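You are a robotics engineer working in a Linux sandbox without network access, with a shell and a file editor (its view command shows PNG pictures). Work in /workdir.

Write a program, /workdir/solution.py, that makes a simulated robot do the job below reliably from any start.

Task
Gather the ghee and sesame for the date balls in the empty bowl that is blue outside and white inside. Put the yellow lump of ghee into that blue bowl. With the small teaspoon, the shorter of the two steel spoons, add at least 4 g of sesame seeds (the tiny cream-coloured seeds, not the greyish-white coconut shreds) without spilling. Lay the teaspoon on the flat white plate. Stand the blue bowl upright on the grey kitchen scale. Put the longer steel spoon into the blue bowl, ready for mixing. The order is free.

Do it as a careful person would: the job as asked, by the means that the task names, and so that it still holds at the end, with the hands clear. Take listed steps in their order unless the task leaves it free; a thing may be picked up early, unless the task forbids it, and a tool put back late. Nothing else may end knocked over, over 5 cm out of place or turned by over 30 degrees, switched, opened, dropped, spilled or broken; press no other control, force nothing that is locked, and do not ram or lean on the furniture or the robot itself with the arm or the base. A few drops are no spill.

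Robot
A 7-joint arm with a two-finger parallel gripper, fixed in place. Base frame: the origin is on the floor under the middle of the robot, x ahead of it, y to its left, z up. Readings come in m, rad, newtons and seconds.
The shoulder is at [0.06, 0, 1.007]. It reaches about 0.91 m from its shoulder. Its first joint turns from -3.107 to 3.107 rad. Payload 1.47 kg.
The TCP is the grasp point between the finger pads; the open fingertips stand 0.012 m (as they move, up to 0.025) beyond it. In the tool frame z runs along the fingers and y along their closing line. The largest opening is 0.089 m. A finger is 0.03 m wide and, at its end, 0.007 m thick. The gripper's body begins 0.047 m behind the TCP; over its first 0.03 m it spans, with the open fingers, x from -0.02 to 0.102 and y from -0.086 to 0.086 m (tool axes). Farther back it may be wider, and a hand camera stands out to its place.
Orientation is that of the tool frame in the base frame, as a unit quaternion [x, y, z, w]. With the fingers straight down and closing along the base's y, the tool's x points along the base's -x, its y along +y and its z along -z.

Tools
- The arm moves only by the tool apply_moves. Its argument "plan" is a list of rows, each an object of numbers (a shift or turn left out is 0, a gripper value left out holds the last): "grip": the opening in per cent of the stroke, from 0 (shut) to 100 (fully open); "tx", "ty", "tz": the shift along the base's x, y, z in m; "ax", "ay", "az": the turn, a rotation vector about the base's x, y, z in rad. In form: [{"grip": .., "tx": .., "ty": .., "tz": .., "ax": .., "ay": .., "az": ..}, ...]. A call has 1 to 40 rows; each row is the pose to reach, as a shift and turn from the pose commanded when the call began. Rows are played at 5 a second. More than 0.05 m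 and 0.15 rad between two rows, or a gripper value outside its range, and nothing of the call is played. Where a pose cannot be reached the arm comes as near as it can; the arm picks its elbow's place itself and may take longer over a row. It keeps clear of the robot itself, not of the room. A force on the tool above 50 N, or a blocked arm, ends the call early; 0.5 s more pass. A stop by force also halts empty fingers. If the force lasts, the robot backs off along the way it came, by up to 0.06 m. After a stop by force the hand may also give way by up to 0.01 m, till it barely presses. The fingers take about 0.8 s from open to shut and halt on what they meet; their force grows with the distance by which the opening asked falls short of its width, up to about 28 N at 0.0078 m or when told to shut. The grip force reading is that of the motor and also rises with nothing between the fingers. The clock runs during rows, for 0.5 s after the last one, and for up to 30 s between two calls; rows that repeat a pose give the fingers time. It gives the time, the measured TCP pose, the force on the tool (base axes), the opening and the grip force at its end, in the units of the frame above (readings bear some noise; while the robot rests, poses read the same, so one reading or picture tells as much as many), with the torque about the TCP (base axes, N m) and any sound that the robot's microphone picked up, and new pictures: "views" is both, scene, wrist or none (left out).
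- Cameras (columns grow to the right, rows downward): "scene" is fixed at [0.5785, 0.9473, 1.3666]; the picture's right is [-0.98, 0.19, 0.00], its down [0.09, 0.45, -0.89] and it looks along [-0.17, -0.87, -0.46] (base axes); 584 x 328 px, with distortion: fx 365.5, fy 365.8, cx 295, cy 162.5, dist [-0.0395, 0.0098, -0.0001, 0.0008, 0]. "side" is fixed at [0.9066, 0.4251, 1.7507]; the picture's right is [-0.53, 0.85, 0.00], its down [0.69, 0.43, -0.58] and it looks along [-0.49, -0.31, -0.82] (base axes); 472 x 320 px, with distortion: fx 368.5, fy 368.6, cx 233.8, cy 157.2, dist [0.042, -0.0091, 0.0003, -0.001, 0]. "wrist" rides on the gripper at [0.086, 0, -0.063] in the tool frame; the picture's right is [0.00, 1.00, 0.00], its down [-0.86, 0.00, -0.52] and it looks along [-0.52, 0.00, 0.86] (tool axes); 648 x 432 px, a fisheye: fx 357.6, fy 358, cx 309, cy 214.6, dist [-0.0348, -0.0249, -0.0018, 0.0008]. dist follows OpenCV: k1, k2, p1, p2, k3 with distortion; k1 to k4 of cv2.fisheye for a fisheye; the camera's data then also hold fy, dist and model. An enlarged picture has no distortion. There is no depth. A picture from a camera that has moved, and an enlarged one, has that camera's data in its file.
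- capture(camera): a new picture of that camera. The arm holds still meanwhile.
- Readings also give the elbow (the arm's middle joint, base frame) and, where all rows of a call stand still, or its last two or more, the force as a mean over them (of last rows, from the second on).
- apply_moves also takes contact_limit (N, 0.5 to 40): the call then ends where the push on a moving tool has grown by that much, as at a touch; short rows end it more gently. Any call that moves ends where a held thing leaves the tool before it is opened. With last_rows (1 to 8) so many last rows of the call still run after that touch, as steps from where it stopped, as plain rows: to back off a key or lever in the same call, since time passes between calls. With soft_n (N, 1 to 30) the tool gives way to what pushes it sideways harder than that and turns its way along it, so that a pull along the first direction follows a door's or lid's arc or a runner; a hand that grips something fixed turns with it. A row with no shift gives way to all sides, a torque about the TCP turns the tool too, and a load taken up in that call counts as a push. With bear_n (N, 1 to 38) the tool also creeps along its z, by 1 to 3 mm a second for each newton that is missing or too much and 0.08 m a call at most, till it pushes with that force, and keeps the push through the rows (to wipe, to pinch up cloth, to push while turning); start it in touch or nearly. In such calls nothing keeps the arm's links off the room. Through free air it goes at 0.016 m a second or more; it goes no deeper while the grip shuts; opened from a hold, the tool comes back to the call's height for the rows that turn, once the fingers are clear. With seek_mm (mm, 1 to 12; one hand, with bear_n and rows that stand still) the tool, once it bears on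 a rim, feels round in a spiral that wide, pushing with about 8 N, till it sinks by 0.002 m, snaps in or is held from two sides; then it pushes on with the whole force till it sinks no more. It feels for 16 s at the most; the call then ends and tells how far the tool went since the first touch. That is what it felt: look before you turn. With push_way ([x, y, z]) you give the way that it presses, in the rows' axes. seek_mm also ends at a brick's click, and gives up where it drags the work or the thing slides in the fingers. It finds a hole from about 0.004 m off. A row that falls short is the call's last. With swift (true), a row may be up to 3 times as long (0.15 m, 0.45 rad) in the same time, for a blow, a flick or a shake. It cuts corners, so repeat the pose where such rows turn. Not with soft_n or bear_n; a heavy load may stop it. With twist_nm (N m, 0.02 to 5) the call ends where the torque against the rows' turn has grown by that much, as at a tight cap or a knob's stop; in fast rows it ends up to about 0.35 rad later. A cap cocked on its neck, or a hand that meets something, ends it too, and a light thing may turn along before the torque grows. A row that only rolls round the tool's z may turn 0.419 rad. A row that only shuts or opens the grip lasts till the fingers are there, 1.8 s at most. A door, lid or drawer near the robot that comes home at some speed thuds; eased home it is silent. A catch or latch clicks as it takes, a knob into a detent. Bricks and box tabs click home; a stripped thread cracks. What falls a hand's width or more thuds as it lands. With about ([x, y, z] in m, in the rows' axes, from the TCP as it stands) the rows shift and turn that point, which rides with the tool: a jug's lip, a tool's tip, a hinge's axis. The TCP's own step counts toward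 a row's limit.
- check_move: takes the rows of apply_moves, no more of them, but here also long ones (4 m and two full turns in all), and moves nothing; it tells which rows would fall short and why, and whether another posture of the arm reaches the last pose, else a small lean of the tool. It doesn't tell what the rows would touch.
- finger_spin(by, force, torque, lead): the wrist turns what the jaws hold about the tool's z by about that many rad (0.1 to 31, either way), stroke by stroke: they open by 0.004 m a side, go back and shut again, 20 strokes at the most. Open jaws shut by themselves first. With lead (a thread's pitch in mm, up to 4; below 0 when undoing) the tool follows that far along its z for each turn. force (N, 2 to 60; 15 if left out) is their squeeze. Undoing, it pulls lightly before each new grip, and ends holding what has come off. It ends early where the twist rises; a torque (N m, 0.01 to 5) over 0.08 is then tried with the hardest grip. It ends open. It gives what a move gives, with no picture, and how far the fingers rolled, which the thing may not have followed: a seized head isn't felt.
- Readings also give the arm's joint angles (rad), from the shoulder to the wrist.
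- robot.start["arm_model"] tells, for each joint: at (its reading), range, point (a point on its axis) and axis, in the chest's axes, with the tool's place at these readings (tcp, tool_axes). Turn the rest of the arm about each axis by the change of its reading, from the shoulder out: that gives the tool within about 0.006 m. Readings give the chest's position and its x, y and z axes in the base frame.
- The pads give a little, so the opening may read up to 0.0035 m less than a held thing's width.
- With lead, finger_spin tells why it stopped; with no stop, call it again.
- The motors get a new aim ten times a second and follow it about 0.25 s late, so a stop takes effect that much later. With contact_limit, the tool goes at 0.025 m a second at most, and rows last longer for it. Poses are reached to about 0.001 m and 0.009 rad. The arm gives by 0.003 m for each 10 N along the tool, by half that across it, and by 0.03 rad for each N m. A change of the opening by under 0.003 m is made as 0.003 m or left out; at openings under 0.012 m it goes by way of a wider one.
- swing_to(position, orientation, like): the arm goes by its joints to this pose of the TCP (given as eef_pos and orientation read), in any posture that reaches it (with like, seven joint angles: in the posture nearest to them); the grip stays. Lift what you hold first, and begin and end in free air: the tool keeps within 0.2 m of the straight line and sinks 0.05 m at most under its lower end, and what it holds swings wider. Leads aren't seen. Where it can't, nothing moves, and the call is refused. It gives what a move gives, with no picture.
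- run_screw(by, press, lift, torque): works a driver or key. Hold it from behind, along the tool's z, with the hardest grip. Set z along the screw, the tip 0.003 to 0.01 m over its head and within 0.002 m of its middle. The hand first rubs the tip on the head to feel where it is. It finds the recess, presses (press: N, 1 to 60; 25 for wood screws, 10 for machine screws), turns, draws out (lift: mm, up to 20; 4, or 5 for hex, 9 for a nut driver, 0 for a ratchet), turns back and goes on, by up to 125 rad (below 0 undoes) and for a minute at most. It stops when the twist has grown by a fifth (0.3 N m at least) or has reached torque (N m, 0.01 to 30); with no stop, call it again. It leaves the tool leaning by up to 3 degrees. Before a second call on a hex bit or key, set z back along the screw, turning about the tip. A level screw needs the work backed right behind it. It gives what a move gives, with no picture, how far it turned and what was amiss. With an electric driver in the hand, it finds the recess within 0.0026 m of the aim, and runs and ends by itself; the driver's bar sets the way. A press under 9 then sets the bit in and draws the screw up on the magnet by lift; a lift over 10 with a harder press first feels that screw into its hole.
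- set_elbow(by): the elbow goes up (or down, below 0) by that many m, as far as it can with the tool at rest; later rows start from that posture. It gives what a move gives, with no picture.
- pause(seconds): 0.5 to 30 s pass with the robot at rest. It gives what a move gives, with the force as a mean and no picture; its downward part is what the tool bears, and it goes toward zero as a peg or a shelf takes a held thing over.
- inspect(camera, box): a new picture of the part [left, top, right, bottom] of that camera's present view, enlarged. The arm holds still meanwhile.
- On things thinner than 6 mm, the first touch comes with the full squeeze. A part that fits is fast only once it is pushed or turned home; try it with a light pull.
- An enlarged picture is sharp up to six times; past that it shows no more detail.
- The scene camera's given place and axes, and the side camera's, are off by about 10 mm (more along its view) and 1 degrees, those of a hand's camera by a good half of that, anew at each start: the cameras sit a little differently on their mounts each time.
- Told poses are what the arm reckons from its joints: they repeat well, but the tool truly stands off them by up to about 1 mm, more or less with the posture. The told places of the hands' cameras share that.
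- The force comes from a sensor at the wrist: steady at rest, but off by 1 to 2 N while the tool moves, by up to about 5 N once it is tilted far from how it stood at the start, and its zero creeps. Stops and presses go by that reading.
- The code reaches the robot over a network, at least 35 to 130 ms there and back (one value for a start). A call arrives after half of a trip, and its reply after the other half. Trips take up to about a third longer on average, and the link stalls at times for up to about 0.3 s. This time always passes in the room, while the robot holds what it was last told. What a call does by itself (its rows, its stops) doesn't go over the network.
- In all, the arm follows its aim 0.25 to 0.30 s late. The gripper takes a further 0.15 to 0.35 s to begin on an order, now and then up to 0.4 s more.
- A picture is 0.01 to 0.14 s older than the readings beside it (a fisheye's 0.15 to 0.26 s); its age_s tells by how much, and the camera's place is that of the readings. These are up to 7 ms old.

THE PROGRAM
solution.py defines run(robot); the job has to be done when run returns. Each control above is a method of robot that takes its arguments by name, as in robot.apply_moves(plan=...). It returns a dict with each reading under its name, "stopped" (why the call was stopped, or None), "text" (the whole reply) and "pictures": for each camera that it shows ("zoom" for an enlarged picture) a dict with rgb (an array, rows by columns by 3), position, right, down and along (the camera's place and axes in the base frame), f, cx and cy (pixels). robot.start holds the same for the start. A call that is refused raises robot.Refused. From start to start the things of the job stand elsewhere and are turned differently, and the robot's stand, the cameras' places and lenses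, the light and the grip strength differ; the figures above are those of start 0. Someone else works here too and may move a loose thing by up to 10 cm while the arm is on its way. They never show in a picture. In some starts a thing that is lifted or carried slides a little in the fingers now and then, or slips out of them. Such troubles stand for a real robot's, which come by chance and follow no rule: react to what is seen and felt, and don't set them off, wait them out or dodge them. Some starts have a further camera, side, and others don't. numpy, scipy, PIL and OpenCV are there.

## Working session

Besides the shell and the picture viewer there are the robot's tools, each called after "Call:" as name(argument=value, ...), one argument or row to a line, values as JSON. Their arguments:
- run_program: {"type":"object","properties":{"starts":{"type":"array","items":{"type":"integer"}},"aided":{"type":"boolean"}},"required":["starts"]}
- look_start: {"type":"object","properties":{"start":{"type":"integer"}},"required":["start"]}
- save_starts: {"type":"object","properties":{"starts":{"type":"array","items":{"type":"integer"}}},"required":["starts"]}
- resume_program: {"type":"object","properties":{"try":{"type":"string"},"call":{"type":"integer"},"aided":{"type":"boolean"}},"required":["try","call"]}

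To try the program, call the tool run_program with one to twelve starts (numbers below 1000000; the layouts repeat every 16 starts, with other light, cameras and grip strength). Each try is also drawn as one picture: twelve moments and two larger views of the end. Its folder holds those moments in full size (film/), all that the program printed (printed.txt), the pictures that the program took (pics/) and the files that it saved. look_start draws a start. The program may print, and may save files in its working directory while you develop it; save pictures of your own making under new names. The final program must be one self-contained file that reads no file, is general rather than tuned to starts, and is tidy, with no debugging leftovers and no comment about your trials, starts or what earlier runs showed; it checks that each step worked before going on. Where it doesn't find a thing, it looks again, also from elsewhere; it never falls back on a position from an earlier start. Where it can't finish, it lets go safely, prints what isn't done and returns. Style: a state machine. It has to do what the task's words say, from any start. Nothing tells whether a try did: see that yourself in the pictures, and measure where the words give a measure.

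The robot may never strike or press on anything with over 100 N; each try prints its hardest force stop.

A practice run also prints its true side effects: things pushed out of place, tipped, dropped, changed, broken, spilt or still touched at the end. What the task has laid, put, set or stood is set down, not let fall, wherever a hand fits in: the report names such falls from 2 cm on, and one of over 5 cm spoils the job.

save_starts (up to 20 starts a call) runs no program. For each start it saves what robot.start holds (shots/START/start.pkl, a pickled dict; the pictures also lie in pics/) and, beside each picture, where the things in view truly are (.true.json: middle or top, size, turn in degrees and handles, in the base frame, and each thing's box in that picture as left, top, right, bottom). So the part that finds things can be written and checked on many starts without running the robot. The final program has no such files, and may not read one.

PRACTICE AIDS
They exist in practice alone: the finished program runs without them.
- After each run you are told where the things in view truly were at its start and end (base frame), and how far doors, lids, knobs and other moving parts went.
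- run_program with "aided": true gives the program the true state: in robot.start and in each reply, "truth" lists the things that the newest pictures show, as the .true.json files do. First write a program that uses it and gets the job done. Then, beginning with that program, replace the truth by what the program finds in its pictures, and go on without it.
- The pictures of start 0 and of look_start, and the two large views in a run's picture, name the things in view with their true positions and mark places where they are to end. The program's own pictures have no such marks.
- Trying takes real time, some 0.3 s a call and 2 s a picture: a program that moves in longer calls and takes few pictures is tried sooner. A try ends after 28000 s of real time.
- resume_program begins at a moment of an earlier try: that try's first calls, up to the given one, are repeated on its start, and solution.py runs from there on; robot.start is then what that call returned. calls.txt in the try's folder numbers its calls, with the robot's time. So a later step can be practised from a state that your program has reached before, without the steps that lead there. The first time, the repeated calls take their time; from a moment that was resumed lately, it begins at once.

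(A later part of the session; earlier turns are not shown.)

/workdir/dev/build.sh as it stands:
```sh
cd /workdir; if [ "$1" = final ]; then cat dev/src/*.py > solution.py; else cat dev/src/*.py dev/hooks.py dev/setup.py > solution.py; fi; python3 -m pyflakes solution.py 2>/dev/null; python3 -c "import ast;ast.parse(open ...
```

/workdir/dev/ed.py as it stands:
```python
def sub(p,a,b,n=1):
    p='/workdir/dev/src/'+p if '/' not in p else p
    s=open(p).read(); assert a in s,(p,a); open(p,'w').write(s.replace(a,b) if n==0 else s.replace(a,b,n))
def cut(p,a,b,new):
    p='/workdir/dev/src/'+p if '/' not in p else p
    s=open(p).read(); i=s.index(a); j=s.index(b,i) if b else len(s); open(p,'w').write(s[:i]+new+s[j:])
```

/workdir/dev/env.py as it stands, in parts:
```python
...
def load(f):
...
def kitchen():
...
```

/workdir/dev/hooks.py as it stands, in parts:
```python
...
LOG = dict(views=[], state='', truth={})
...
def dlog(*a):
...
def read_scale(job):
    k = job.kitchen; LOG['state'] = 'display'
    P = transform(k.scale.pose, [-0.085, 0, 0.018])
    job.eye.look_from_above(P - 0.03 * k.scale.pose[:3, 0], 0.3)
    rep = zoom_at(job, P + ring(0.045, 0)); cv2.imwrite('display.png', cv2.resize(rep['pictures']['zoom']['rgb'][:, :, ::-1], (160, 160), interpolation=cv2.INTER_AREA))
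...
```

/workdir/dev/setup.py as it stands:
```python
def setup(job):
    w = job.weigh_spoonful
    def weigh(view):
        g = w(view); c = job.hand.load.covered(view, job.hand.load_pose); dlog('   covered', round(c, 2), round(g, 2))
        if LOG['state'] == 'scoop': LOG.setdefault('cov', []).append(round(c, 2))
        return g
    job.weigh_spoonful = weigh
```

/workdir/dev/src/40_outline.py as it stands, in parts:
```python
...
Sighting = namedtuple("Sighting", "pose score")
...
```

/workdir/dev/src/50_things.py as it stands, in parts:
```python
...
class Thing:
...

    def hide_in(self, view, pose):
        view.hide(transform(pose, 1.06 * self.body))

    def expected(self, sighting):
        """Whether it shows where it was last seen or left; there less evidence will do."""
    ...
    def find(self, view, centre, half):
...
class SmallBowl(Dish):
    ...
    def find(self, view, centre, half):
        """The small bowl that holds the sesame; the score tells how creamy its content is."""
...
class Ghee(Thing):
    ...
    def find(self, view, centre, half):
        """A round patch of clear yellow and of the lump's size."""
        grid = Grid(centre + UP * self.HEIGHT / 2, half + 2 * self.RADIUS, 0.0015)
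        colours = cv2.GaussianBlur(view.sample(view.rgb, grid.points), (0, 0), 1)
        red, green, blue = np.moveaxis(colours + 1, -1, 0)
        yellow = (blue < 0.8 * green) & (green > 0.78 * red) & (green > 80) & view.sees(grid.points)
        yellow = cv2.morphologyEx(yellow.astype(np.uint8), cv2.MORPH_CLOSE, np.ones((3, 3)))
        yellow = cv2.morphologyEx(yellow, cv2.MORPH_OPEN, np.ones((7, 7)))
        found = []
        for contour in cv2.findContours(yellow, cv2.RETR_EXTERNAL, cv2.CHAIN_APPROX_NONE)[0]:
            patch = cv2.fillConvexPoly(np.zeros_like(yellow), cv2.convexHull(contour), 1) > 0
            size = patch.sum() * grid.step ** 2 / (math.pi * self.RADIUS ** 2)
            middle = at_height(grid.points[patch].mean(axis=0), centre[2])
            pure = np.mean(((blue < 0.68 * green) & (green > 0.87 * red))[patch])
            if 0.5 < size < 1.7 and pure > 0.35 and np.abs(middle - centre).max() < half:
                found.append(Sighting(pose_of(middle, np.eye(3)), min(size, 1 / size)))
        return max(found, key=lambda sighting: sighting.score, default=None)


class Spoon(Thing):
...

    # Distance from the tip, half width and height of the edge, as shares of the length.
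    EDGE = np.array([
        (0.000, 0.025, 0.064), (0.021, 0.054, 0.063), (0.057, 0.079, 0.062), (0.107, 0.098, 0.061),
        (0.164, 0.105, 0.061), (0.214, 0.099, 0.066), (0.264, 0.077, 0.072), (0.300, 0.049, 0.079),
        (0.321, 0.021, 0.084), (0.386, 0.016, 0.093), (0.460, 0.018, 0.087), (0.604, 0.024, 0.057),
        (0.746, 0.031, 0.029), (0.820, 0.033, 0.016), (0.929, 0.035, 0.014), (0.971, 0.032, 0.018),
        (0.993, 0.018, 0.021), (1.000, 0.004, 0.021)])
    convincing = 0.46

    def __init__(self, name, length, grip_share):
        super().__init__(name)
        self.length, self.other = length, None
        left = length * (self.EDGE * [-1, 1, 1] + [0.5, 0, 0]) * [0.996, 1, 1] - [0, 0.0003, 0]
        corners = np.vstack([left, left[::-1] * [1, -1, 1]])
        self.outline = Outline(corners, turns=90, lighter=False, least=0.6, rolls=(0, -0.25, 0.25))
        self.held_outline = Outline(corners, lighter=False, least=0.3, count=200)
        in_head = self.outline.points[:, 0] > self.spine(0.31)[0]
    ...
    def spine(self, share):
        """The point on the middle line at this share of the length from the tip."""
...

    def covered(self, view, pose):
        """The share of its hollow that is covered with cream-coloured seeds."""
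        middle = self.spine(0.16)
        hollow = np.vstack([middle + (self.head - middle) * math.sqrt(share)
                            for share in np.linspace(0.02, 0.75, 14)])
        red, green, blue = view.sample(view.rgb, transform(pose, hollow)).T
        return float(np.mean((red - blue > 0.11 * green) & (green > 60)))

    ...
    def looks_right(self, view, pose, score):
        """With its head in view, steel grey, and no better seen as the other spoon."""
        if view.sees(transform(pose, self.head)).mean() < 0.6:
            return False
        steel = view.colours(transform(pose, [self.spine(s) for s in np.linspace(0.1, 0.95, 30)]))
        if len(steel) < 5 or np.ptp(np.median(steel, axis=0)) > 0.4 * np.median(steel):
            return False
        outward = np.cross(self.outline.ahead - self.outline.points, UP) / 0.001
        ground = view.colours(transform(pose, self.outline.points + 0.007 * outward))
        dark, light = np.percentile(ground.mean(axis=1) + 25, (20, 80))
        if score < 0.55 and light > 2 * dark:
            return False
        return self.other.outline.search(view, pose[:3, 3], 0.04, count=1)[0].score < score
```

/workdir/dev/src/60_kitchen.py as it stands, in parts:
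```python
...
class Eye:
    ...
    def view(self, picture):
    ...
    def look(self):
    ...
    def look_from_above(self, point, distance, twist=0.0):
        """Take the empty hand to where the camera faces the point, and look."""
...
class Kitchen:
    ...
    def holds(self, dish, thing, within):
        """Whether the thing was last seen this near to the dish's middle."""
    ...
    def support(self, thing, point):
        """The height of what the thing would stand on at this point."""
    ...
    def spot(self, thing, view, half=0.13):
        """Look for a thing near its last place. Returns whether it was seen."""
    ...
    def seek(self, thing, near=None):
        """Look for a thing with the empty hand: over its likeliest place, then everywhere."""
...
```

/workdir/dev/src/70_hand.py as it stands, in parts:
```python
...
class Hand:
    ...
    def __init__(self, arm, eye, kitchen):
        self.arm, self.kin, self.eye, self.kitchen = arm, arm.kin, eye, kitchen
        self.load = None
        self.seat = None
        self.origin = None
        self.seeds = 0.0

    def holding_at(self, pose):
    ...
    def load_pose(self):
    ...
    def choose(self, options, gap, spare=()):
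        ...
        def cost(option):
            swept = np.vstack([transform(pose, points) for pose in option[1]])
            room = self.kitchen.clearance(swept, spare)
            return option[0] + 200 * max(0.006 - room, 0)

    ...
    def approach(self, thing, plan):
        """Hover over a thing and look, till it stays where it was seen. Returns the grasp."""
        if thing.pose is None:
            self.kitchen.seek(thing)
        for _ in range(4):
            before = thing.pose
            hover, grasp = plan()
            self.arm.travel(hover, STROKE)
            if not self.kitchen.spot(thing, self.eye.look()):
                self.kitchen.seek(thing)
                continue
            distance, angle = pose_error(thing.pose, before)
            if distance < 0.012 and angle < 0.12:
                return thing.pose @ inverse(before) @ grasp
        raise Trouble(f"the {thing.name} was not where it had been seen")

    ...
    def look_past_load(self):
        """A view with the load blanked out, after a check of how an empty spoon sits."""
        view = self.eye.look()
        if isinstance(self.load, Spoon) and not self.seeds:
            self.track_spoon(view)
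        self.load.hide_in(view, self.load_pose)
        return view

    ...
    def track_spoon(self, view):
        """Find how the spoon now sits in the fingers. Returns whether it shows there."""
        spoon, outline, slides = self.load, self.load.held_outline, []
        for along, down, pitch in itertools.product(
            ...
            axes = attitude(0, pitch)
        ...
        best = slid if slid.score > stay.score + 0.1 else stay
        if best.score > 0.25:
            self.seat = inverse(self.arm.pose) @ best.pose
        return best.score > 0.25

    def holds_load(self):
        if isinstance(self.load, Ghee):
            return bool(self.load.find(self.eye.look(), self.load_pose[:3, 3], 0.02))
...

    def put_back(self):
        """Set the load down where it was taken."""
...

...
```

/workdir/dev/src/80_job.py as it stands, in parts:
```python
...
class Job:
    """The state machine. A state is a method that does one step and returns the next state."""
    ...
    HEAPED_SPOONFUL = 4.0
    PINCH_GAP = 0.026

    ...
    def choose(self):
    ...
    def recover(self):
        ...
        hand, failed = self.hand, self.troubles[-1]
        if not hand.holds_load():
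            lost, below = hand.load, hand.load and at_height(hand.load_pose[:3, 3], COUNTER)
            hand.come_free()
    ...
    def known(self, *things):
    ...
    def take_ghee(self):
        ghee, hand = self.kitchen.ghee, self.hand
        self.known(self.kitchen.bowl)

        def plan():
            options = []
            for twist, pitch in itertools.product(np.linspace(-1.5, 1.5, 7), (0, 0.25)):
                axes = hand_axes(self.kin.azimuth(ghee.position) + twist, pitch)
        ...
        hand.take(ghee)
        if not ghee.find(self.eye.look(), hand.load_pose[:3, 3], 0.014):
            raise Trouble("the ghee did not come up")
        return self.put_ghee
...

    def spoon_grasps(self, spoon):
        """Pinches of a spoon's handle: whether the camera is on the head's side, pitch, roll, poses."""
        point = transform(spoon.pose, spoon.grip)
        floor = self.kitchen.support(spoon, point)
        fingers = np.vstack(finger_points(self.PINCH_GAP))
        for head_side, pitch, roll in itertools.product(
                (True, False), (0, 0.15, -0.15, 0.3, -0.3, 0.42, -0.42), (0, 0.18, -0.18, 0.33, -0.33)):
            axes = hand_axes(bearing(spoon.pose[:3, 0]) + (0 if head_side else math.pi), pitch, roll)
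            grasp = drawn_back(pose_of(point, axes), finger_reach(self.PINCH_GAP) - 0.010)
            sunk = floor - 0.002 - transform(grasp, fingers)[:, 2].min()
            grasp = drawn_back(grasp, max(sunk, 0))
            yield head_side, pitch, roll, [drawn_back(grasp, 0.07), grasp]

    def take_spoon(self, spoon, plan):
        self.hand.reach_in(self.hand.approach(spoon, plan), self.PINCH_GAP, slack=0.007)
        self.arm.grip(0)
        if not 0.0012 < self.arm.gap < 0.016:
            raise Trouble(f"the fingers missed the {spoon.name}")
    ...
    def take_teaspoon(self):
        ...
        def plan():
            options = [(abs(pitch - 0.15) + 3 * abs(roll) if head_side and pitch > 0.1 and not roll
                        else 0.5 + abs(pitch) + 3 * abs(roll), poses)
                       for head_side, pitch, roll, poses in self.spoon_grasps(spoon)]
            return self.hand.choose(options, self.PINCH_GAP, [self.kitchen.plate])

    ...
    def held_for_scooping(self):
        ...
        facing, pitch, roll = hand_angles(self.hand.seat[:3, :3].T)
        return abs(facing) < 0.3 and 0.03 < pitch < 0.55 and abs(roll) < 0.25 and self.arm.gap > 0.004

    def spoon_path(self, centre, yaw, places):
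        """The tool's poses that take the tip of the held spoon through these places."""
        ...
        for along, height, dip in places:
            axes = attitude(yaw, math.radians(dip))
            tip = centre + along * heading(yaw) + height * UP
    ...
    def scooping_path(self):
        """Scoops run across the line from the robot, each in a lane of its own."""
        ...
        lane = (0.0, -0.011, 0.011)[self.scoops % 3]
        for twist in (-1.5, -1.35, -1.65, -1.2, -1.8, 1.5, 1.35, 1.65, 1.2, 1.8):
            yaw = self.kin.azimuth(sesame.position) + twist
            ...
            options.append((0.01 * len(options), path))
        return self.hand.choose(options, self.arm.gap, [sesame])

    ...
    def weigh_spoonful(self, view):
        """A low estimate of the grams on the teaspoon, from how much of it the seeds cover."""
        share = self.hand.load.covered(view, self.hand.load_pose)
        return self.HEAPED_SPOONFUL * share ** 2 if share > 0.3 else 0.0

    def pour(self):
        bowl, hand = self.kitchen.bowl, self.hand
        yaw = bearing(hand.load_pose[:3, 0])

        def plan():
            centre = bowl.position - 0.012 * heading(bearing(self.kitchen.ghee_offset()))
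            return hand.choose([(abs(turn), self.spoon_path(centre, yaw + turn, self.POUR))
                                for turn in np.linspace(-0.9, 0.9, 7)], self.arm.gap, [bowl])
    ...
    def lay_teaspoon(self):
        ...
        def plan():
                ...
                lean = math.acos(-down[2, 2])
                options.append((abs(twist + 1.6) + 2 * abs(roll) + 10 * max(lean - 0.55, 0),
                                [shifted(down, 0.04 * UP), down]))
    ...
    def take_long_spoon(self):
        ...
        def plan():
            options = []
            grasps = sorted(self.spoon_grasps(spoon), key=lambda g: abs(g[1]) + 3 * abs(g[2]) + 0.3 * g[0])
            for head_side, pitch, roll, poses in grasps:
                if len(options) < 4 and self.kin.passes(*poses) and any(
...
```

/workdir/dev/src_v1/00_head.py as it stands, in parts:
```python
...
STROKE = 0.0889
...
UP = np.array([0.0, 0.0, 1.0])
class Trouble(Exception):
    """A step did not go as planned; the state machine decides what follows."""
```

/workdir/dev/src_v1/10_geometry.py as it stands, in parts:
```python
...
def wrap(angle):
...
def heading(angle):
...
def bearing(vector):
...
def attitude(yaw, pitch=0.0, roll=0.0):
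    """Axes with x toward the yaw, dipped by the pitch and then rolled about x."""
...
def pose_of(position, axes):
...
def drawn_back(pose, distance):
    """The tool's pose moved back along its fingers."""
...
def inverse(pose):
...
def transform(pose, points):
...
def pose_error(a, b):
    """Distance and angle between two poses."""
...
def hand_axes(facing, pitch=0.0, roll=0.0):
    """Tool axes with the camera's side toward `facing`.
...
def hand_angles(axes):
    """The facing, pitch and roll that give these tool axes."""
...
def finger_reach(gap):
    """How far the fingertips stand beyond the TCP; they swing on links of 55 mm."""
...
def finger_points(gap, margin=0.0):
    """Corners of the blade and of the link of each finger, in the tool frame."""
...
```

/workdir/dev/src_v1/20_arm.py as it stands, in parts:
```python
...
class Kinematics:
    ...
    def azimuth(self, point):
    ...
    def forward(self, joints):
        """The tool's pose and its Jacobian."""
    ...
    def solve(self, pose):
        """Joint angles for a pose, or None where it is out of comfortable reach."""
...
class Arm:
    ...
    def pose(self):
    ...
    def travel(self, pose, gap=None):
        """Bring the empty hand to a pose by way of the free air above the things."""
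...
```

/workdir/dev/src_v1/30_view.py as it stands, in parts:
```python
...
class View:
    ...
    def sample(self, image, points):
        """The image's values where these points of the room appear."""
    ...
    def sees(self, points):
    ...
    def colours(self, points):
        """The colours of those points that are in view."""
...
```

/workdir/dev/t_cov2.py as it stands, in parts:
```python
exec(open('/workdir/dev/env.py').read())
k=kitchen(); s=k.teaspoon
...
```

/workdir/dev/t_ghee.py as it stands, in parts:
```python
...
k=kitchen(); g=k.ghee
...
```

```bash
cd /workdir && python - <<'E'
exec(open('/workdir/dev/ed.py').read())
P='50_things.py'
cut(P,"        yellow = (blue < 0.8","        yellow = cv2.morphologyEx(yellow.astype",'''        yellow = (blue < 0.78 * green) & (green > 0.76 * red) & (green > 60) & view.sees(grid.points)
''')
cut(P,"            pure = np.mean","        return max(found",'''            r, g, b = np.median(colours[patch], axis=0)
            pure = g > 100 and b < 0.72 * g and g - b > 0.655 * (r - b) and 0.55 < size < 1.7
            sighting = Sighting(pose_of(middle, np.eye(3)), min(size, 1 / size))
            if np.abs(middle - centre).max() < half and (
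                    pure or sighting.score > 0.4 and self.expected(sighting)):
                found.append(sighting)
''')
cut(P,"    def covered(self","    def hide_in",'''    def warmth(self, view, pose):
        """For points all over its hollow: how much redder than blue they show."""
        middle = self.spine(0.16)
        hollow = np.vstack([middle + (self.head - middle) * math.sqrt(share)
                            for share in np.linspace(0.02, 0.7, 14)])
        red, green, blue = view.sample(view.rgb, transform(pose, hollow)).T
        return (red - blue) / np.maximum(green, 90)

''')
sub(P,"    convincing = 0.46\n","    convincing = 0.55\n")
sub(P,"if score < 0.55 and light","if score < 0.64 and light")
P='70_hand.py'
sub(P,"        self.seeds = 0.0\n","        self.seeds, self.bare_warmth = 0.0, 0.0\n")
sub(P,'''            self.track_spoon(view)
''','''            self.track_spoon(view)
            self.bare_warmth = np.median(self.load.warmth(view, self.load_pose))
''')
cut(P,"        for _ in range(4):\n            before = thing.pose","        raise Trouble(f\"the {thing.name} was not where",'''        for _ in range(4):
            self.arm.travel(plan()[0], STROKE)
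            if not self.kitchen.spot(thing, self.eye.look()):
                self.kitchen.seek(thing)
                continue
            hover, grasp = plan()
            distance, angle = pose_error(self.arm.pose, hover)
            if distance < 0.035 and angle < 0.35:
                return grasp
''')
sub(P,"            return option[0] + 200 * max(0.006 - room, 0)","            turn = pose_error(self.arm.pose, option[1][0])[1]\n            return option[0] + 200 * max(0.006 - room, 0) + 0.1 * min(turn, 0.5)")
cut(P,"        if isinstance(self.load, Ghee):","    def put_back",'''        return self.load is not None and self.arm.gap > 0.0012 and self.arm.squeeze > 0.8

''')
sub(P,"        if best.score > 0.25:","        if best.score > 0.33:")
sub(P,"return best.score > 0.25","return best.score > 0.33")
P='80_job.py'
sub(P,'''        if not ghee.find(self.eye.look(), hand.load_pose[:3, 3], 0.014):
''','''        if not hand.holds_load():
''')
cut(P,"    def spoon_grasps","    def take_spoon",'''    def spoon_grasps(self, spoon):
        """Pinches of a spoon's handle: whether the camera is on the side of its head, the hand's
        pitch, how far the fingers are from square to the handle, and the poses."""
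        point = transform(spoon.pose, spoon.grip)
        floor = self.kitchen.support(spoon, point)
        fingers = np.vstack(finger_points(self.PINCH_GAP))
        for head_side, pitch, skew in itertools.product(
                (True, False), (0, 0.15, -0.15, 0.3, -0.3, 0.42, -0.42), (0, 0.12, -0.12, 0.25, -0.25)):
            axes = spoon.pose[:3, :3] @ attitude(0, 0, skew) @ hand_axes(math.pi * (not head_side), pitch)
            grasp = drawn_back(pose_of(point, axes), finger_reach(self.PINCH_GAP) - 0.010)
            sunk = floor - 0.002 - transform(grasp, fingers)[:, 2].min()
            grasp = drawn_back(grasp, max(sunk, 0))
            yield head_side, pitch, abs(skew), [drawn_back(grasp, 0.07), grasp]

''')
sub(P,"    PINCH_GAP = 0.026","    PINCH_GAP = 0.022")
sub(P,"if not 0.0012 < self.arm.gap < 0.016:","if not 0.004 < self.arm.gap < 0.016:")
cut(P,"            options = [(abs(pitch - 0.15)","            return self.hand.choose(options, self.PINCH_GAP, [self.kitchen.plate])",'''            options = [(abs(pitch - 0.15) + 4 * skew + 0.6 * (not head_side or pitch < 0.1), poses)
                       for head_side, pitch, skew, poses in self.spoon_grasps(spoon)]
''')
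sub(P,'''return abs(facing) < 0.3 and 0.03 < pitch < 0.55 and abs(roll) < 0.25 and self.arm.gap > 0.004''','''return abs(facing) < 0.3 and 0.05 < pitch < 0.6 and abs(roll) < 0.3''')
sub(P,"def spoon_path(self, centre, yaw, places):","def spoon_path(self, centre, yaw, roll, places):")
sub(P,"axes = attitude(yaw, math.radians(dip))","axes = attitude(yaw, 0, roll) @ attitude(0, math.radians(dip))")
cut(P,"        for twist in (-1.5, -1.35","        return self.hand.choose(options, self.arm.gap, [sesame])",'''        for side, twist, lean in itertools.product((-1, 1), (1.5, 1.3, 1.7, 1.1), (0, 0.08, 0.16, 0.24)):
            yaw = self.kin.azimuth(sesame.position) + side * twist
            centre = sesame.position + lane * heading(yaw + math.pi / 2) + sesame.SEED_LEVEL * UP
            path = self.spoon_path(centre, yaw, -side * lean, (self.OVER_SEEDS, *self.DIP, *self.DIG))
            options.append((0.1 * side + 0.2 * abs(twist - 1.5) + 3 * lean, path))
''')
sub(P,"        share = self.hand.load.covered(view, self.hand.load_pose)\n","        hand = self.hand\n        share = np.mean(hand.load.warmth(view, hand.load_pose) > hand.bare_warmth + 0.09)\n")
sub(P,"if share > 0.3 else 0.0","if share > 0.35 else 0.0")
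sub(P,"        yaw = bearing(hand.load_pose[:3, 0])\n\n        def plan():\n            centre","        yaw, roll = bearing(hand.load_pose[:3, 0]), math.asin(hand.load_pose[2, 1])\n\n        def plan():\n            centre")
sub(P,"self.spoon_path(centre, yaw + turn, self.POUR)","self.spoon_path(centre, yaw + turn, roll, self.POUR)")
sub(P,'''        self.known(self.kitchen.bowl)

        def plan():
            options = []
            for twist, pitch''','''        self.known(self.kitchen.bowl, ghee)
        if self.kitchen.holds(self.kitchen.bowl, ghee, 0.045):
            return self.achieve

        def plan():
            options = []
            for twist, pitch''')
sub(P,"key=lambda g: abs(g[1]) + 3 * abs(g[2]) + 0.3 * g[0])","key=lambda g: abs(g[1]) + 4 * g[2] + 0.3 * g[0])")
sub(P,"for head_side, pitch, roll, poses in grasps:","for *_, poses in grasps:")
open('dev/setup.py','w').write('''def setup(job):
    w = job.weigh_spoonful
    def weigh(view):
        g = w(view); c = float(np.mean(job.hand.load.warmth(view, job.hand.load_pose) > job.hand.bare_warmth + .09)); dlog('   covered', round(c, 2), round(g, 2))
        if LOG['state'] == 'scoop': LOG.setdefault('cov', []).append(round(c, 2))
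        return g
    job.weigh_spoonful = weigh
''')
E
cat > dev/t_plan.py <<'E'
exec(open('/workdir/dev/env.py').read())
class R: 
    start=pickle.load(open('/workdir/shots/0/start.pkl','rb')); Refused=KeyError
j=Job(R); k=j.kitchen; sp=k.teaspoon
for q4 in (.4,.47,.55,.62,.7,.8): print(q4,round(float(np.linalg.norm(transform(j.kin.forward(np.array([0,.2,0,q4,0,1.2,0]))[0],[0,0,-.25])-j.kin.shoulder)),4),end='; ')
print()
for pos in ((.688,.213),(.653,.249),(.72,.25),(.75,.25)):
  for pitch,dz in ((.15,0),(.15,-.004),(.5,0)):
    k.sesame.pose=pose_of([*pos,.9],np.eye(3)); sp.pose=np.eye(4); j.hand.load=sp
    g=drawn_back(pose_of(sp.grip,hand_axes(0,pitch)),finger_reach(.022)-.010-dz); j.hand.seat=inverse(g); out=[]
    for j.scoops in range(3):
        try: p=j.scooping_path(); a=hand_angles(p[0][:3,:3]); out.append((round(wrap(a[0]-j.kin.azimuth(k.sesame.position)),2),round(a[2],2),round(min(j.kin.solve(x)[3] for x in p),2)))
        except Trouble: out.append(None)
    print(pos,pitch,dz,str(out).replace('np.float64',''))
E
bash dev/build.sh; python dev/t_plan.py
```

```text
0.4 0.7236; 0.47 0.7236; 0.55 0.7225; 0.62 0.7206; 0.7 0.7175; 0.8 0.712; 
(0.688, 0.213) 0.15 0 [((-1.5), (0.0), (0.75)), ((-1.5), (0.0), (0.9)), ((1.5), (0.0), (0.89))]
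(0.688, 0.213) 0.15 -0.004 [((-1.5), (0.0), (0.72)), ((-1.5), (0.0), (0.88)), ((1.5), (0.0), (0.87))]
(0.688, 0.213) 0.5 0 [((-1.3), (0.0), (0.76)), ((-1.5), (0.0), (0.85)), ((1.5), (-0.0), (0.85))]
(0.653, 0.249) 0.15 0 [((-1.5), (0.0), (0.99)), ((-1.5), (0.0), (1.08)), ((-1.5), (0.0), (0.88))]
(0.653, 0.249) 0.15 -0.004 [((-1.5), (0.0), (0.97)), ((-1.5), (0.0), (1.07)), ((-1.5), (0.0), (0.85))]
(0.653, 0.249) 0.5 0 [((-1.5), (0.0), (0.95)), ((-1.5), (0.0), (1.05)), ((-1.5), (0.0), (0.83))]
(0.72, 0.25) 0.15 0 [((-1.54), (0.16), (0.83)), ((-1.54), (0.16), (0.96)), ((1.54), (-0.16), (0.95))]
(0.72, 0.25) 0.15 -0.004 [((-1.54), (0.16), (0.82)), ((-1.54), (0.16), (0.94)), ((1.54), (-0.16), (0.94))]
(0.72, 0.25) 0.5 0 [((-1.6), (0.19), (0.8)), ((-1.15), (0.09), (0.7)), ((-1.4), (0.19), (0.77))]
(0.75, 0.25) 0.15 0 [((-1.55), (0.25), (0.78)), ((-1.55), (0.25), (0.91)), ((1.55), (-0.25), (0.91))]
(0.75, 0.25) 0.15 -0.004 [((-1.55), (0.25), (0.77)), ((-1.55), (0.25), (0.91)), ((1.55), (-0.25), (0.9))]
(0.75, 0.25) 0.5 0 [((-1.45), (0.28), (0.9)), ((-1.65), (0.28), (0.83)), ((-1.45), (0.28), (0.75))]
```

```bash
cd /workdir && python - <<'E'
exec(open('/workdir/dev/ed.py').read())
P='80_job.py'
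sub(P,"            options.append((0.1 * side + 0.2 * abs(twist - 1.5) + 3 * lean, path))","            turn = abs(wrap(yaw - bearing(self.hand.load_pose[:3, 0])))\n            options.append((0.15 * turn + 0.4 * abs(twist - 1.5) + 3 * lean, path))")
sub(P,"options.append((abs(twist + 1.6) + 2 * abs(roll) + 10 * max(lean - 0.55, 0),","turn = pose_error(down, self.arm.pose)[1]\n                options.append((abs(abs(twist) - 1.6) + 0.1 * turn + 2 * abs(roll) + 10 * max(lean - 0.55, 0),")
sub('dev/hooks.py',"    k = job.kitchen; LOG['state'] = 'display'\n","    k = job.kitchen; LOG['state'] = 'final'\n    for tw in (1.0, -1.0): job.eye.look_from_above(k.bowl.position + .03 * UP, 0.27, tw)\n    LOG['state'] = 'display'\n")
E
bash dev/build.sh
```

```text
(no output)
```

Call:
run_program(
  starts=[105,114,108,109,111,112],
  aided=true,
)

```text
start 105: the program ran to its end; ended at 398 s after 248 calls; force stops 0; side effects: walnut piece was pushed out of place; walnut piece was pushed out of place; walnut half was pushed out of place; walnut half was pushed out of place; walnut piece was pushed out of place; walnut piece was pushed out of place; picture: runs/015_start105/film.png
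truly, at the start (base frame, m): ghee lump middle [0.319, 0.318, 0.919]; cereal bowl middle [0.41, 0.106, 0.934], turned 28.0 degrees; teaspoon middle [0.534, 0.453, 0.907], turned -140.0 degrees; sesame bowl middle [0.688, 0.213, 0.925], turned -45.0 degrees; side plate middle [0.318, 0.318, 0.91], turned -45.0 degrees; kitchen scale pan top [0.425, 0.597, 0.918], turned -41.0 degrees; spoon middle [0.677, 0.021, 0.909], turned -76.0 degrees
truly, at the end (base frame, m): ghee lump middle [0.419, 0.613, 0.942]; cereal bowl middle [0.426, 0.597, 0.952], turned 68.0 degrees; teaspoon middle [0.329, 0.339, 0.913], turned 148.0 degrees; sesame bowl middle [0.688, 0.213, 0.925], turned -45.0 degrees; side plate middle [0.319, 0.318, 0.91], turned -44.0 degrees; kitchen scale pan top [0.425, 0.597, 0.918], turned -41.0 degrees; spoon middle [0.415, 0.634, 0.976], turned -75.0 degrees; kitchen scale tare button middle [0.399, 0.483, 0.919], slid to -0.0 (shut 0.0, open 0.002); kitchen scale middle [0.413, 0.584, 0.909], turned -41.0 degrees; walnut piece middle [0.54, 0.285, 0.906], turned -99.0 degrees; walnut piece middle [0.59, 0.33, 0.933], turned -11.0 degrees; walnut piece middle [0.588, 0.312, 0.93], turned -41.0 degrees; walnut piece middle [0.6, 0.32, 0.933], turned -14.0 degrees; walnut piece middle [0.582, 0.291, 0.929], turned -48.0 degrees; walnut half middle [0.597, 0.295, 0.936], turned -73.0 degrees; pistachio bowl middle [0.631, 0.414, 0.925], turned -45.0 degrees
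truly, parts that move: kitchen scale tare button slides from 0 (shut) to 2 (open) mm: -0 at the start, -0 to -0 on the way, -0 at the end; top left island unit drawer slides from 0 (shut) to 475 (open) mm: 0 at the start, 0 to 0 on the way, 0 at the end; pulse key slides from 0 (shut) to 2 (open) mm: -0 at the start, -0 to -0 on the way, -0 at the end
Trouble in put_ghee: stopped in row 15: the held thing left the tool; the commanded pose is now the measured one
Trouble in take_teaspoon: the fingers missed the teaspoon
Trouble in take_teaspoon: the fingers missed the teaspoon
Trouble in take_teaspoon: the fingers missed the teaspoon
Trouble in take_teaspoon: the fingers missed the teaspoon
Trouble in take_teaspoon: the fingers missed the teaspoon
Trouble in take_teaspoon: the fingers missed the teaspoon
Trouble in take_teaspoon: the fingers missed the teaspoon
Trouble in take_teaspoon: the fingers missed the teaspoon
Trouble in take_teaspoon: the fingers missed the teaspoon
Trouble in take_teaspoon: the fingers missed the teaspoon
Trouble in take_teaspoon: the fingers missed the teaspoon
Trouble in put_long_spoon: stopped in row 14: the held thing left the tool; the commanded pose is now the measured one
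Not done: the sesame in the blue bowl; the teaspoon on the plate
tries [2, 6, 6, 1, 2] scoops 0 seeds 0.0 None t 397.5

start 114: the program ran to its end; ended at 358 s after 211 calls; force stops 0; side effects: none; picture: runs/015_start114/film.png
truly, at the start (base frame, m): ghee lump middle [0.319, 0.318, 0.919]; cereal bowl middle [0.407, 0.13, 0.934], turned -127.0 degrees; teaspoon middle [0.502, 0.484, 0.907], turned -124.0 degrees; sesame bowl middle [0.688, 0.213, 0.925], turned -45.0 degrees; side plate middle [0.318, 0.318, 0.91], turned -45.0 degrees; kitchen scale pan top [0.425, 0.597, 0.918], turned -41.0 degrees; spoon middle [0.549, -0.012, 0.909], turned -128.0 degrees
truly, at the end (base frame, m): ghee lump middle [0.434, 0.604, 0.94]; cereal bowl middle [0.422, 0.594, 0.952], turned -89.0 degrees; teaspoon middle [0.322, 0.32, 0.913], turned -42.0 degrees; sesame bowl middle [0.688, 0.213, 0.925], turned -45.0 degrees; side plate middle [0.318, 0.318, 0.91], turned -45.0 degrees; kitchen scale pan top [0.425, 0.597, 0.918], turned -41.0 degrees; spoon middle [0.445, 0.629, 0.975], turned -122.0 degrees; kitchen scale tare button middle [0.399, 0.483, 0.919], slid to -0.0 (shut 0.0, open 0.002); kitchen scale middle [0.413, 0.584, 0.909], turned -41.0 degrees; walnut piece middle [0.575, 0.319, 0.932], turned -19.0 degrees; walnut piece middle [0.579, 0.303, 0.929], turned -42.0 degrees; walnut piece middle [0.592, 0.318, 0.927], turned -20.0 degrees; walnut piece middle [0.603, 0.328, 0.927], turned -46.0 degrees; walnut piece middle [0.578, 0.276, 0.93], turned -34.0 degrees; walnut piece middle [0.614, 0.34, 0.931], turned -45.0 degrees; pistachio bowl middle [0.631, 0.413, 0.925], turned -45.0 degrees
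truly, parts that move: kitchen scale tare button slides from 0 (shut) to 2 (open) mm: -0 at the start, -0 to -0 on the way, -0 at the end; pulse key slides from 0 (shut) to 2 (open) mm: -0 at the start, -0 to -0 on the way, -0 at the end
Trouble in scoop: the place is out of reach
Trouble in scoop: the place is out of reach
Trouble in scoop: the place is out of reach
Trouble in scoop: the place is out of reach
Trouble in scoop: the place is out of reach
Trouble in scoop: the place is out of reach
Trouble in take_teaspoon: the teaspoon does not show between the fingers
Trouble in scoop: the place is out of reach
Trouble in scoop: the place is out of reach
Trouble in scoop: the place is out of reach
Trouble in scoop: the place is out of reach
Trouble in scoop: the place is out of reach
Trouble in scoop: the place is out of reach
Not done: the sesame in the blue bowl
tries [1, 6, 1, 1, 1] scoops 0 seeds 0.0 None t 357.6

start 108: the program ran to its end; ended at 288 s after 151 calls; force stops 0; side effects: none; picture: runs/015_start108/film.png
truly, at the start (base frame, m): ghee lump middle [0.319, 0.248, 0.919]; cereal bowl middle [0.445, 0.062, 0.934], turned 91.0 degrees; teaspoon middle [0.532, 0.406, 0.907], turned -134.0 degrees; sesame bowl middle [0.688, 0.143, 0.925], turned -45.0 degrees; side plate middle [0.318, 0.248, 0.91], turned -45.0 degrees; kitchen scale pan top [0.425, 0.526, 0.918], turned -41.0 degrees; spoon middle [0.648, -0.075, 0.909], turned -148.0 degrees; kitchen scale tare button middle [0.399, 0.412, 0.919], slid to -0.0 (shut 0.0, open 0.002); kitchen scale middle [0.413, 0.513, 0.909], turned -41.0 degrees; steel mixing bowl middle [0.205, 0.757, 0.95], turned -45.0 degrees
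truly, at the end (base frame, m): ghee lump middle [0.437, 0.54, 0.94]; cereal bowl middle [0.424, 0.527, 0.952], turned 131.0 degrees; teaspoon middle [0.318, 0.248, 0.913], turned -48.0 degrees; sesame bowl middle [0.688, 0.143, 0.925], turned -45.0 degrees; side plate middle [0.318, 0.248, 0.91], turned -45.0 degrees; kitchen scale pan top [0.425, 0.526, 0.918], turned -41.0 degrees; spoon middle [0.449, 0.562, 0.975], turned -126.0 degrees; kitchen scale tare button middle [0.399, 0.412, 0.919], slid to -0.0 (shut 0.0, open 0.002); kitchen scale middle [0.413, 0.513, 0.909], turned -41.0 degrees; walnut piece middle [0.575, 0.248, 0.932], turned -19.0 degrees; walnut piece middle [0.579, 0.232, 0.929], turned -42.0 degrees; walnut piece middle [0.592, 0.247, 0.927], turned -20.0 degrees; walnut piece middle [0.603, 0.257, 0.927], turned -46.0 degrees; walnut piece middle [0.614, 0.269, 0.931], turned -45.0 degrees; walnut piece middle [0.578, 0.205, 0.93], turned -34.0 degrees; pistachio bowl middle [0.631, 0.343, 0.925], turned -45.0 degrees
truly, parts that move: kitchen scale tare button slides from 0 (shut) to 2 (open) mm: -0 at the start, -0 to -0 on the way, -0 at the end; pulse key slides from 0 (shut) to 2 (open) mm: -0 at the start, -0 to -0 on the way, -0 at the end
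The job is done.
tries [1, 2, 1, 1] scoops 3 seeds 9.0 [0.86, 0.94, 0.91] t 287.7

start 109: the program ran to its end; ended at 278 s after 168 calls; force stops 0; side effects: none; picture: runs/015_start109/film.png
truly, at the start (base frame, m): ghee lump middle [0.319, 0.318, 0.919]; cereal bowl middle [0.431, 0.082, 0.934], turned 142.0 degrees; teaspoon middle [0.535, 0.461, 0.907], turned -124.0 degrees; sesame bowl middle [0.688, 0.213, 0.925], turned -45.0 degrees; side plate middle [0.318, 0.318, 0.91], turned -45.0 degrees; kitchen scale pan top [0.425, 0.597, 0.918], turned -41.0 degrees; spoon middle [0.674, -0.129, 0.909], turned 144.0 degrees; walnut half middle [0.597, 0.271, 0.93], turned -54.0 degrees; walnut piece middle [0.617, 0.262, 0.927], turned -21.0 degrees; walnut half middle [0.596, 0.29, 0.933], turned -46.0 degrees; walnut piece middle [0.579, 0.303, 0.929], turned -42.0 degrees; walnut half middle [0.62, 0.281, 0.932], turned -54.0 degrees; walnut piece middle [0.575, 0.319, 0.932], turned -19.0 degrees; walnut piece middle [0.592, 0.318, 0.927], turned -20.0 degrees; walnut piece middle [0.646, 0.28, 0.935], turned -64.0 degrees; walnut piece middle [0.641, 0.288, 0.935], turned -31.0 degrees
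truly, at the end (base frame, m): ghee lump middle [0.43, 0.611, 0.939]; cereal bowl middle [0.42, 0.598, 0.952], turned -172.0 degrees; teaspoon middle [0.318, 0.319, 0.913], turned 143.0 degrees; sesame bowl middle [0.688, 0.213, 0.925], turned -45.0 degrees; side plate middle [0.318, 0.318, 0.91], turned -45.0 degrees; kitchen scale pan top [0.421, 0.6, 0.918], turned -43.0 degrees; spoon middle [0.442, 0.635, 0.975], turned -121.0 degrees; kitchen scale tare button middle [0.39, 0.487, 0.919], slid to -0.0 (shut 0.0, open 0.002); kitchen scale middle [0.409, 0.587, 0.909], turned -43.0 degrees; walnut piece middle [0.575, 0.319, 0.932], turned -19.0 degrees; walnut piece middle [0.579, 0.303, 0.929], turned -42.0 degrees; walnut piece middle [0.592, 0.318, 0.927], turned -20.0 degrees; walnut piece middle [0.603, 0.328, 0.927], turned -46.0 degrees; walnut piece middle [0.578, 0.276, 0.93], turned -34.0 degrees; walnut piece middle [0.614, 0.34, 0.931], turned -45.0 degrees; pistachio bowl middle [0.631, 0.413, 0.925], turned -45.0 degrees
truly, parts that move: kitchen scale tare button slides from 0 (shut) to 2 (open) mm: -0 at the start, -0 to -0 on the way, -0 at the end; top left island unit drawer slides from 0 (shut) to 475 (open) mm: 0 at the start, 0 to 0 on the way, 0 at the end; pulse key slides from 0 (shut) to 2 (open) mm: -0 at the start, -0 to -0 on the way, -0 at the end; hob power key slides from 0 (shut) to 2 (open) mm: -0 at the start, -0 to -0 on the way, -0 at the end; right island unit drawer slides from 0 (shut) to 475 (open) mm: 0 at the start, 0 to 0 on the way, 0 at the end
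Trouble in take_teaspoon: the fingers missed the teaspoon
Trouble in take_teaspoon: the fingers met something on their way down
Trouble in take_teaspoon: the fingers met something on their way down
Trouble in take_teaspoon: the fingers met something on their way down
Trouble in take_teaspoon: the fingers met something on their way down
Not done: the sesame in the blue bowl
tries [1, 6, 1, 1, 1] scoops 0 seeds 0.0 None t 278.0

start 111: the program ran to its end; ended at 294 s after 152 calls; force stops 0; side effects: none; picture: runs/015_start111/film.png
truly, at the start (base frame, m): ghee lump middle [0.248, 0.318, 0.919]; cereal bowl middle [0.406, 0.147, 0.934], turned 89.0 degrees; teaspoon middle [0.44, 0.473, 0.907], turned -120.0 degrees; sesame bowl middle [0.617, 0.213, 0.925], turned -45.0 degrees; side plate middle [0.247, 0.318, 0.91], turned -45.0 degrees; kitchen scale pan top [0.355, 0.597, 0.918], turned -41.0 degrees; spoon middle [0.567, 0.007, 0.909], turned 0.0 degrees; walnut half middle [0.527, 0.271, 0.93], turned -54.0 degrees; walnut piece middle [0.546, 0.262, 0.927], turned -21.0 degrees; walnut half middle [0.525, 0.29, 0.933], turned -46.0 degrees; walnut half middle [0.549, 0.281, 0.932], turned -54.0 degrees; walnut piece middle [0.508, 0.303, 0.929], turned -42.0 degrees; walnut piece middle [0.575, 0.28, 0.935], turned -64.0 degrees; walnut piece middle [0.57, 0.288, 0.935], turned -31.0 degrees
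truly, at the end (base frame, m): ghee lump middle [0.367, 0.607, 0.94]; cereal bowl middle [0.355, 0.596, 0.952], turned 128.0 degrees; teaspoon middle [0.248, 0.318, 0.913], turned -32.0 degrees; sesame bowl middle [0.617, 0.213, 0.925], turned -45.0 degrees; side plate middle [0.247, 0.318, 0.91], turned -45.0 degrees; kitchen scale pan top [0.355, 0.597, 0.918], turned -41.0 degrees; spoon middle [0.387, 0.624, 0.975], turned -139.0 degrees; kitchen scale tare button middle [0.328, 0.483, 0.919], slid to -0.0 (shut 0.0, open 0.002); kitchen scale middle [0.343, 0.584, 0.909], turned -41.0 degrees; walnut piece middle [0.504, 0.319, 0.932], turned -19.0 degrees; walnut piece middle [0.508, 0.303, 0.929], turned -42.0 degrees; walnut piece middle [0.521, 0.318, 0.927], turned -20.0 degrees; walnut piece middle [0.532, 0.328, 0.927], turned -46.0 degrees; walnut piece middle [0.508, 0.276, 0.93], turned -34.0 degrees; walnut piece middle [0.544, 0.34, 0.931], turned -45.0 degrees; pistachio bowl middle [0.561, 0.413, 0.925], turned -45.0 degrees
truly, parts that move: kitchen scale tare button slides from 0 (shut) to 2 (open) mm: -0 at the start, -0 to -0 on the way, -0 at the end; pulse key slides from 0 (shut) to 2 (open) mm: -0 at the start, -0 to -0 on the way, -0 at the end
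The job is done.
tries [1, 2, 1, 1] scoops 3 seeds 7.7 [0.8, 0.81, 0.8] t 293.5

start 112: the program ran to its end; ended at 293 s after 152 calls; force stops 0; side effects: none; picture: runs/015_start112/film.png
truly, at the start (base frame, m): ghee lump middle [0.319, 0.248, 0.919]; cereal bowl middle [0.461, 0.067, 0.934], turned 84.0 degrees; teaspoon middle [0.549, 0.397, 0.907], turned -139.0 degrees; sesame bowl middle [0.688, 0.143, 0.925], turned -45.0 degrees; side plate middle [0.318, 0.248, 0.91], turned -45.0 degrees; kitchen scale pan top [0.425, 0.526, 0.918], turned -41.0 degrees; spoon middle [0.622, -0.14, 0.909], turned -145.0 degrees
truly, at the end (base frame, m): ghee lump middle [0.438, 0.541, 0.94]; cereal bowl middle [0.426, 0.527, 0.952], turned 129.0 degrees; teaspoon middle [0.318, 0.248, 0.913], turned 136.0 degrees; sesame bowl middle [0.688, 0.143, 0.925], turned -45.0 degrees; side plate middle [0.318, 0.248, 0.91], turned -45.0 degrees; kitchen scale pan top [0.425, 0.526, 0.918], turned -41.0 degrees; spoon middle [0.451, 0.563, 0.975], turned -125.0 degrees; kitchen scale tare button middle [0.399, 0.412, 0.919], slid to -0.0 (shut 0.0, open 0.002); kitchen scale middle [0.413, 0.513, 0.909], turned -41.0 degrees; walnut piece middle [0.575, 0.248, 0.932], turned -19.0 degrees; walnut piece middle [0.579, 0.232, 0.929], turned -42.0 degrees; walnut piece middle [0.592, 0.247, 0.927], turned -20.0 degrees; walnut piece middle [0.603, 0.257, 0.927], turned -46.0 degrees; walnut piece middle [0.614, 0.269, 0.931], turned -45.0 degrees; walnut piece middle [0.578, 0.205, 0.93], turned -34.0 degrees; pistachio bowl middle [0.631, 0.343, 0.925], turned -45.0 degrees
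truly, parts that move: kitchen scale tare button slides from 0 (shut) to 2 (open) mm: -0 at the start, -0 to -0 on the way, -0 at the end; pulse key slides from 0 (shut) to 2 (open) mm: -0 at the start, -0 to -0 on the way, -0 at the end
The job is done.
tries [1, 2, 1, 1] scoops 3 seeds 6.3 [0.85, 0.77, 0.76] t 293.1
```

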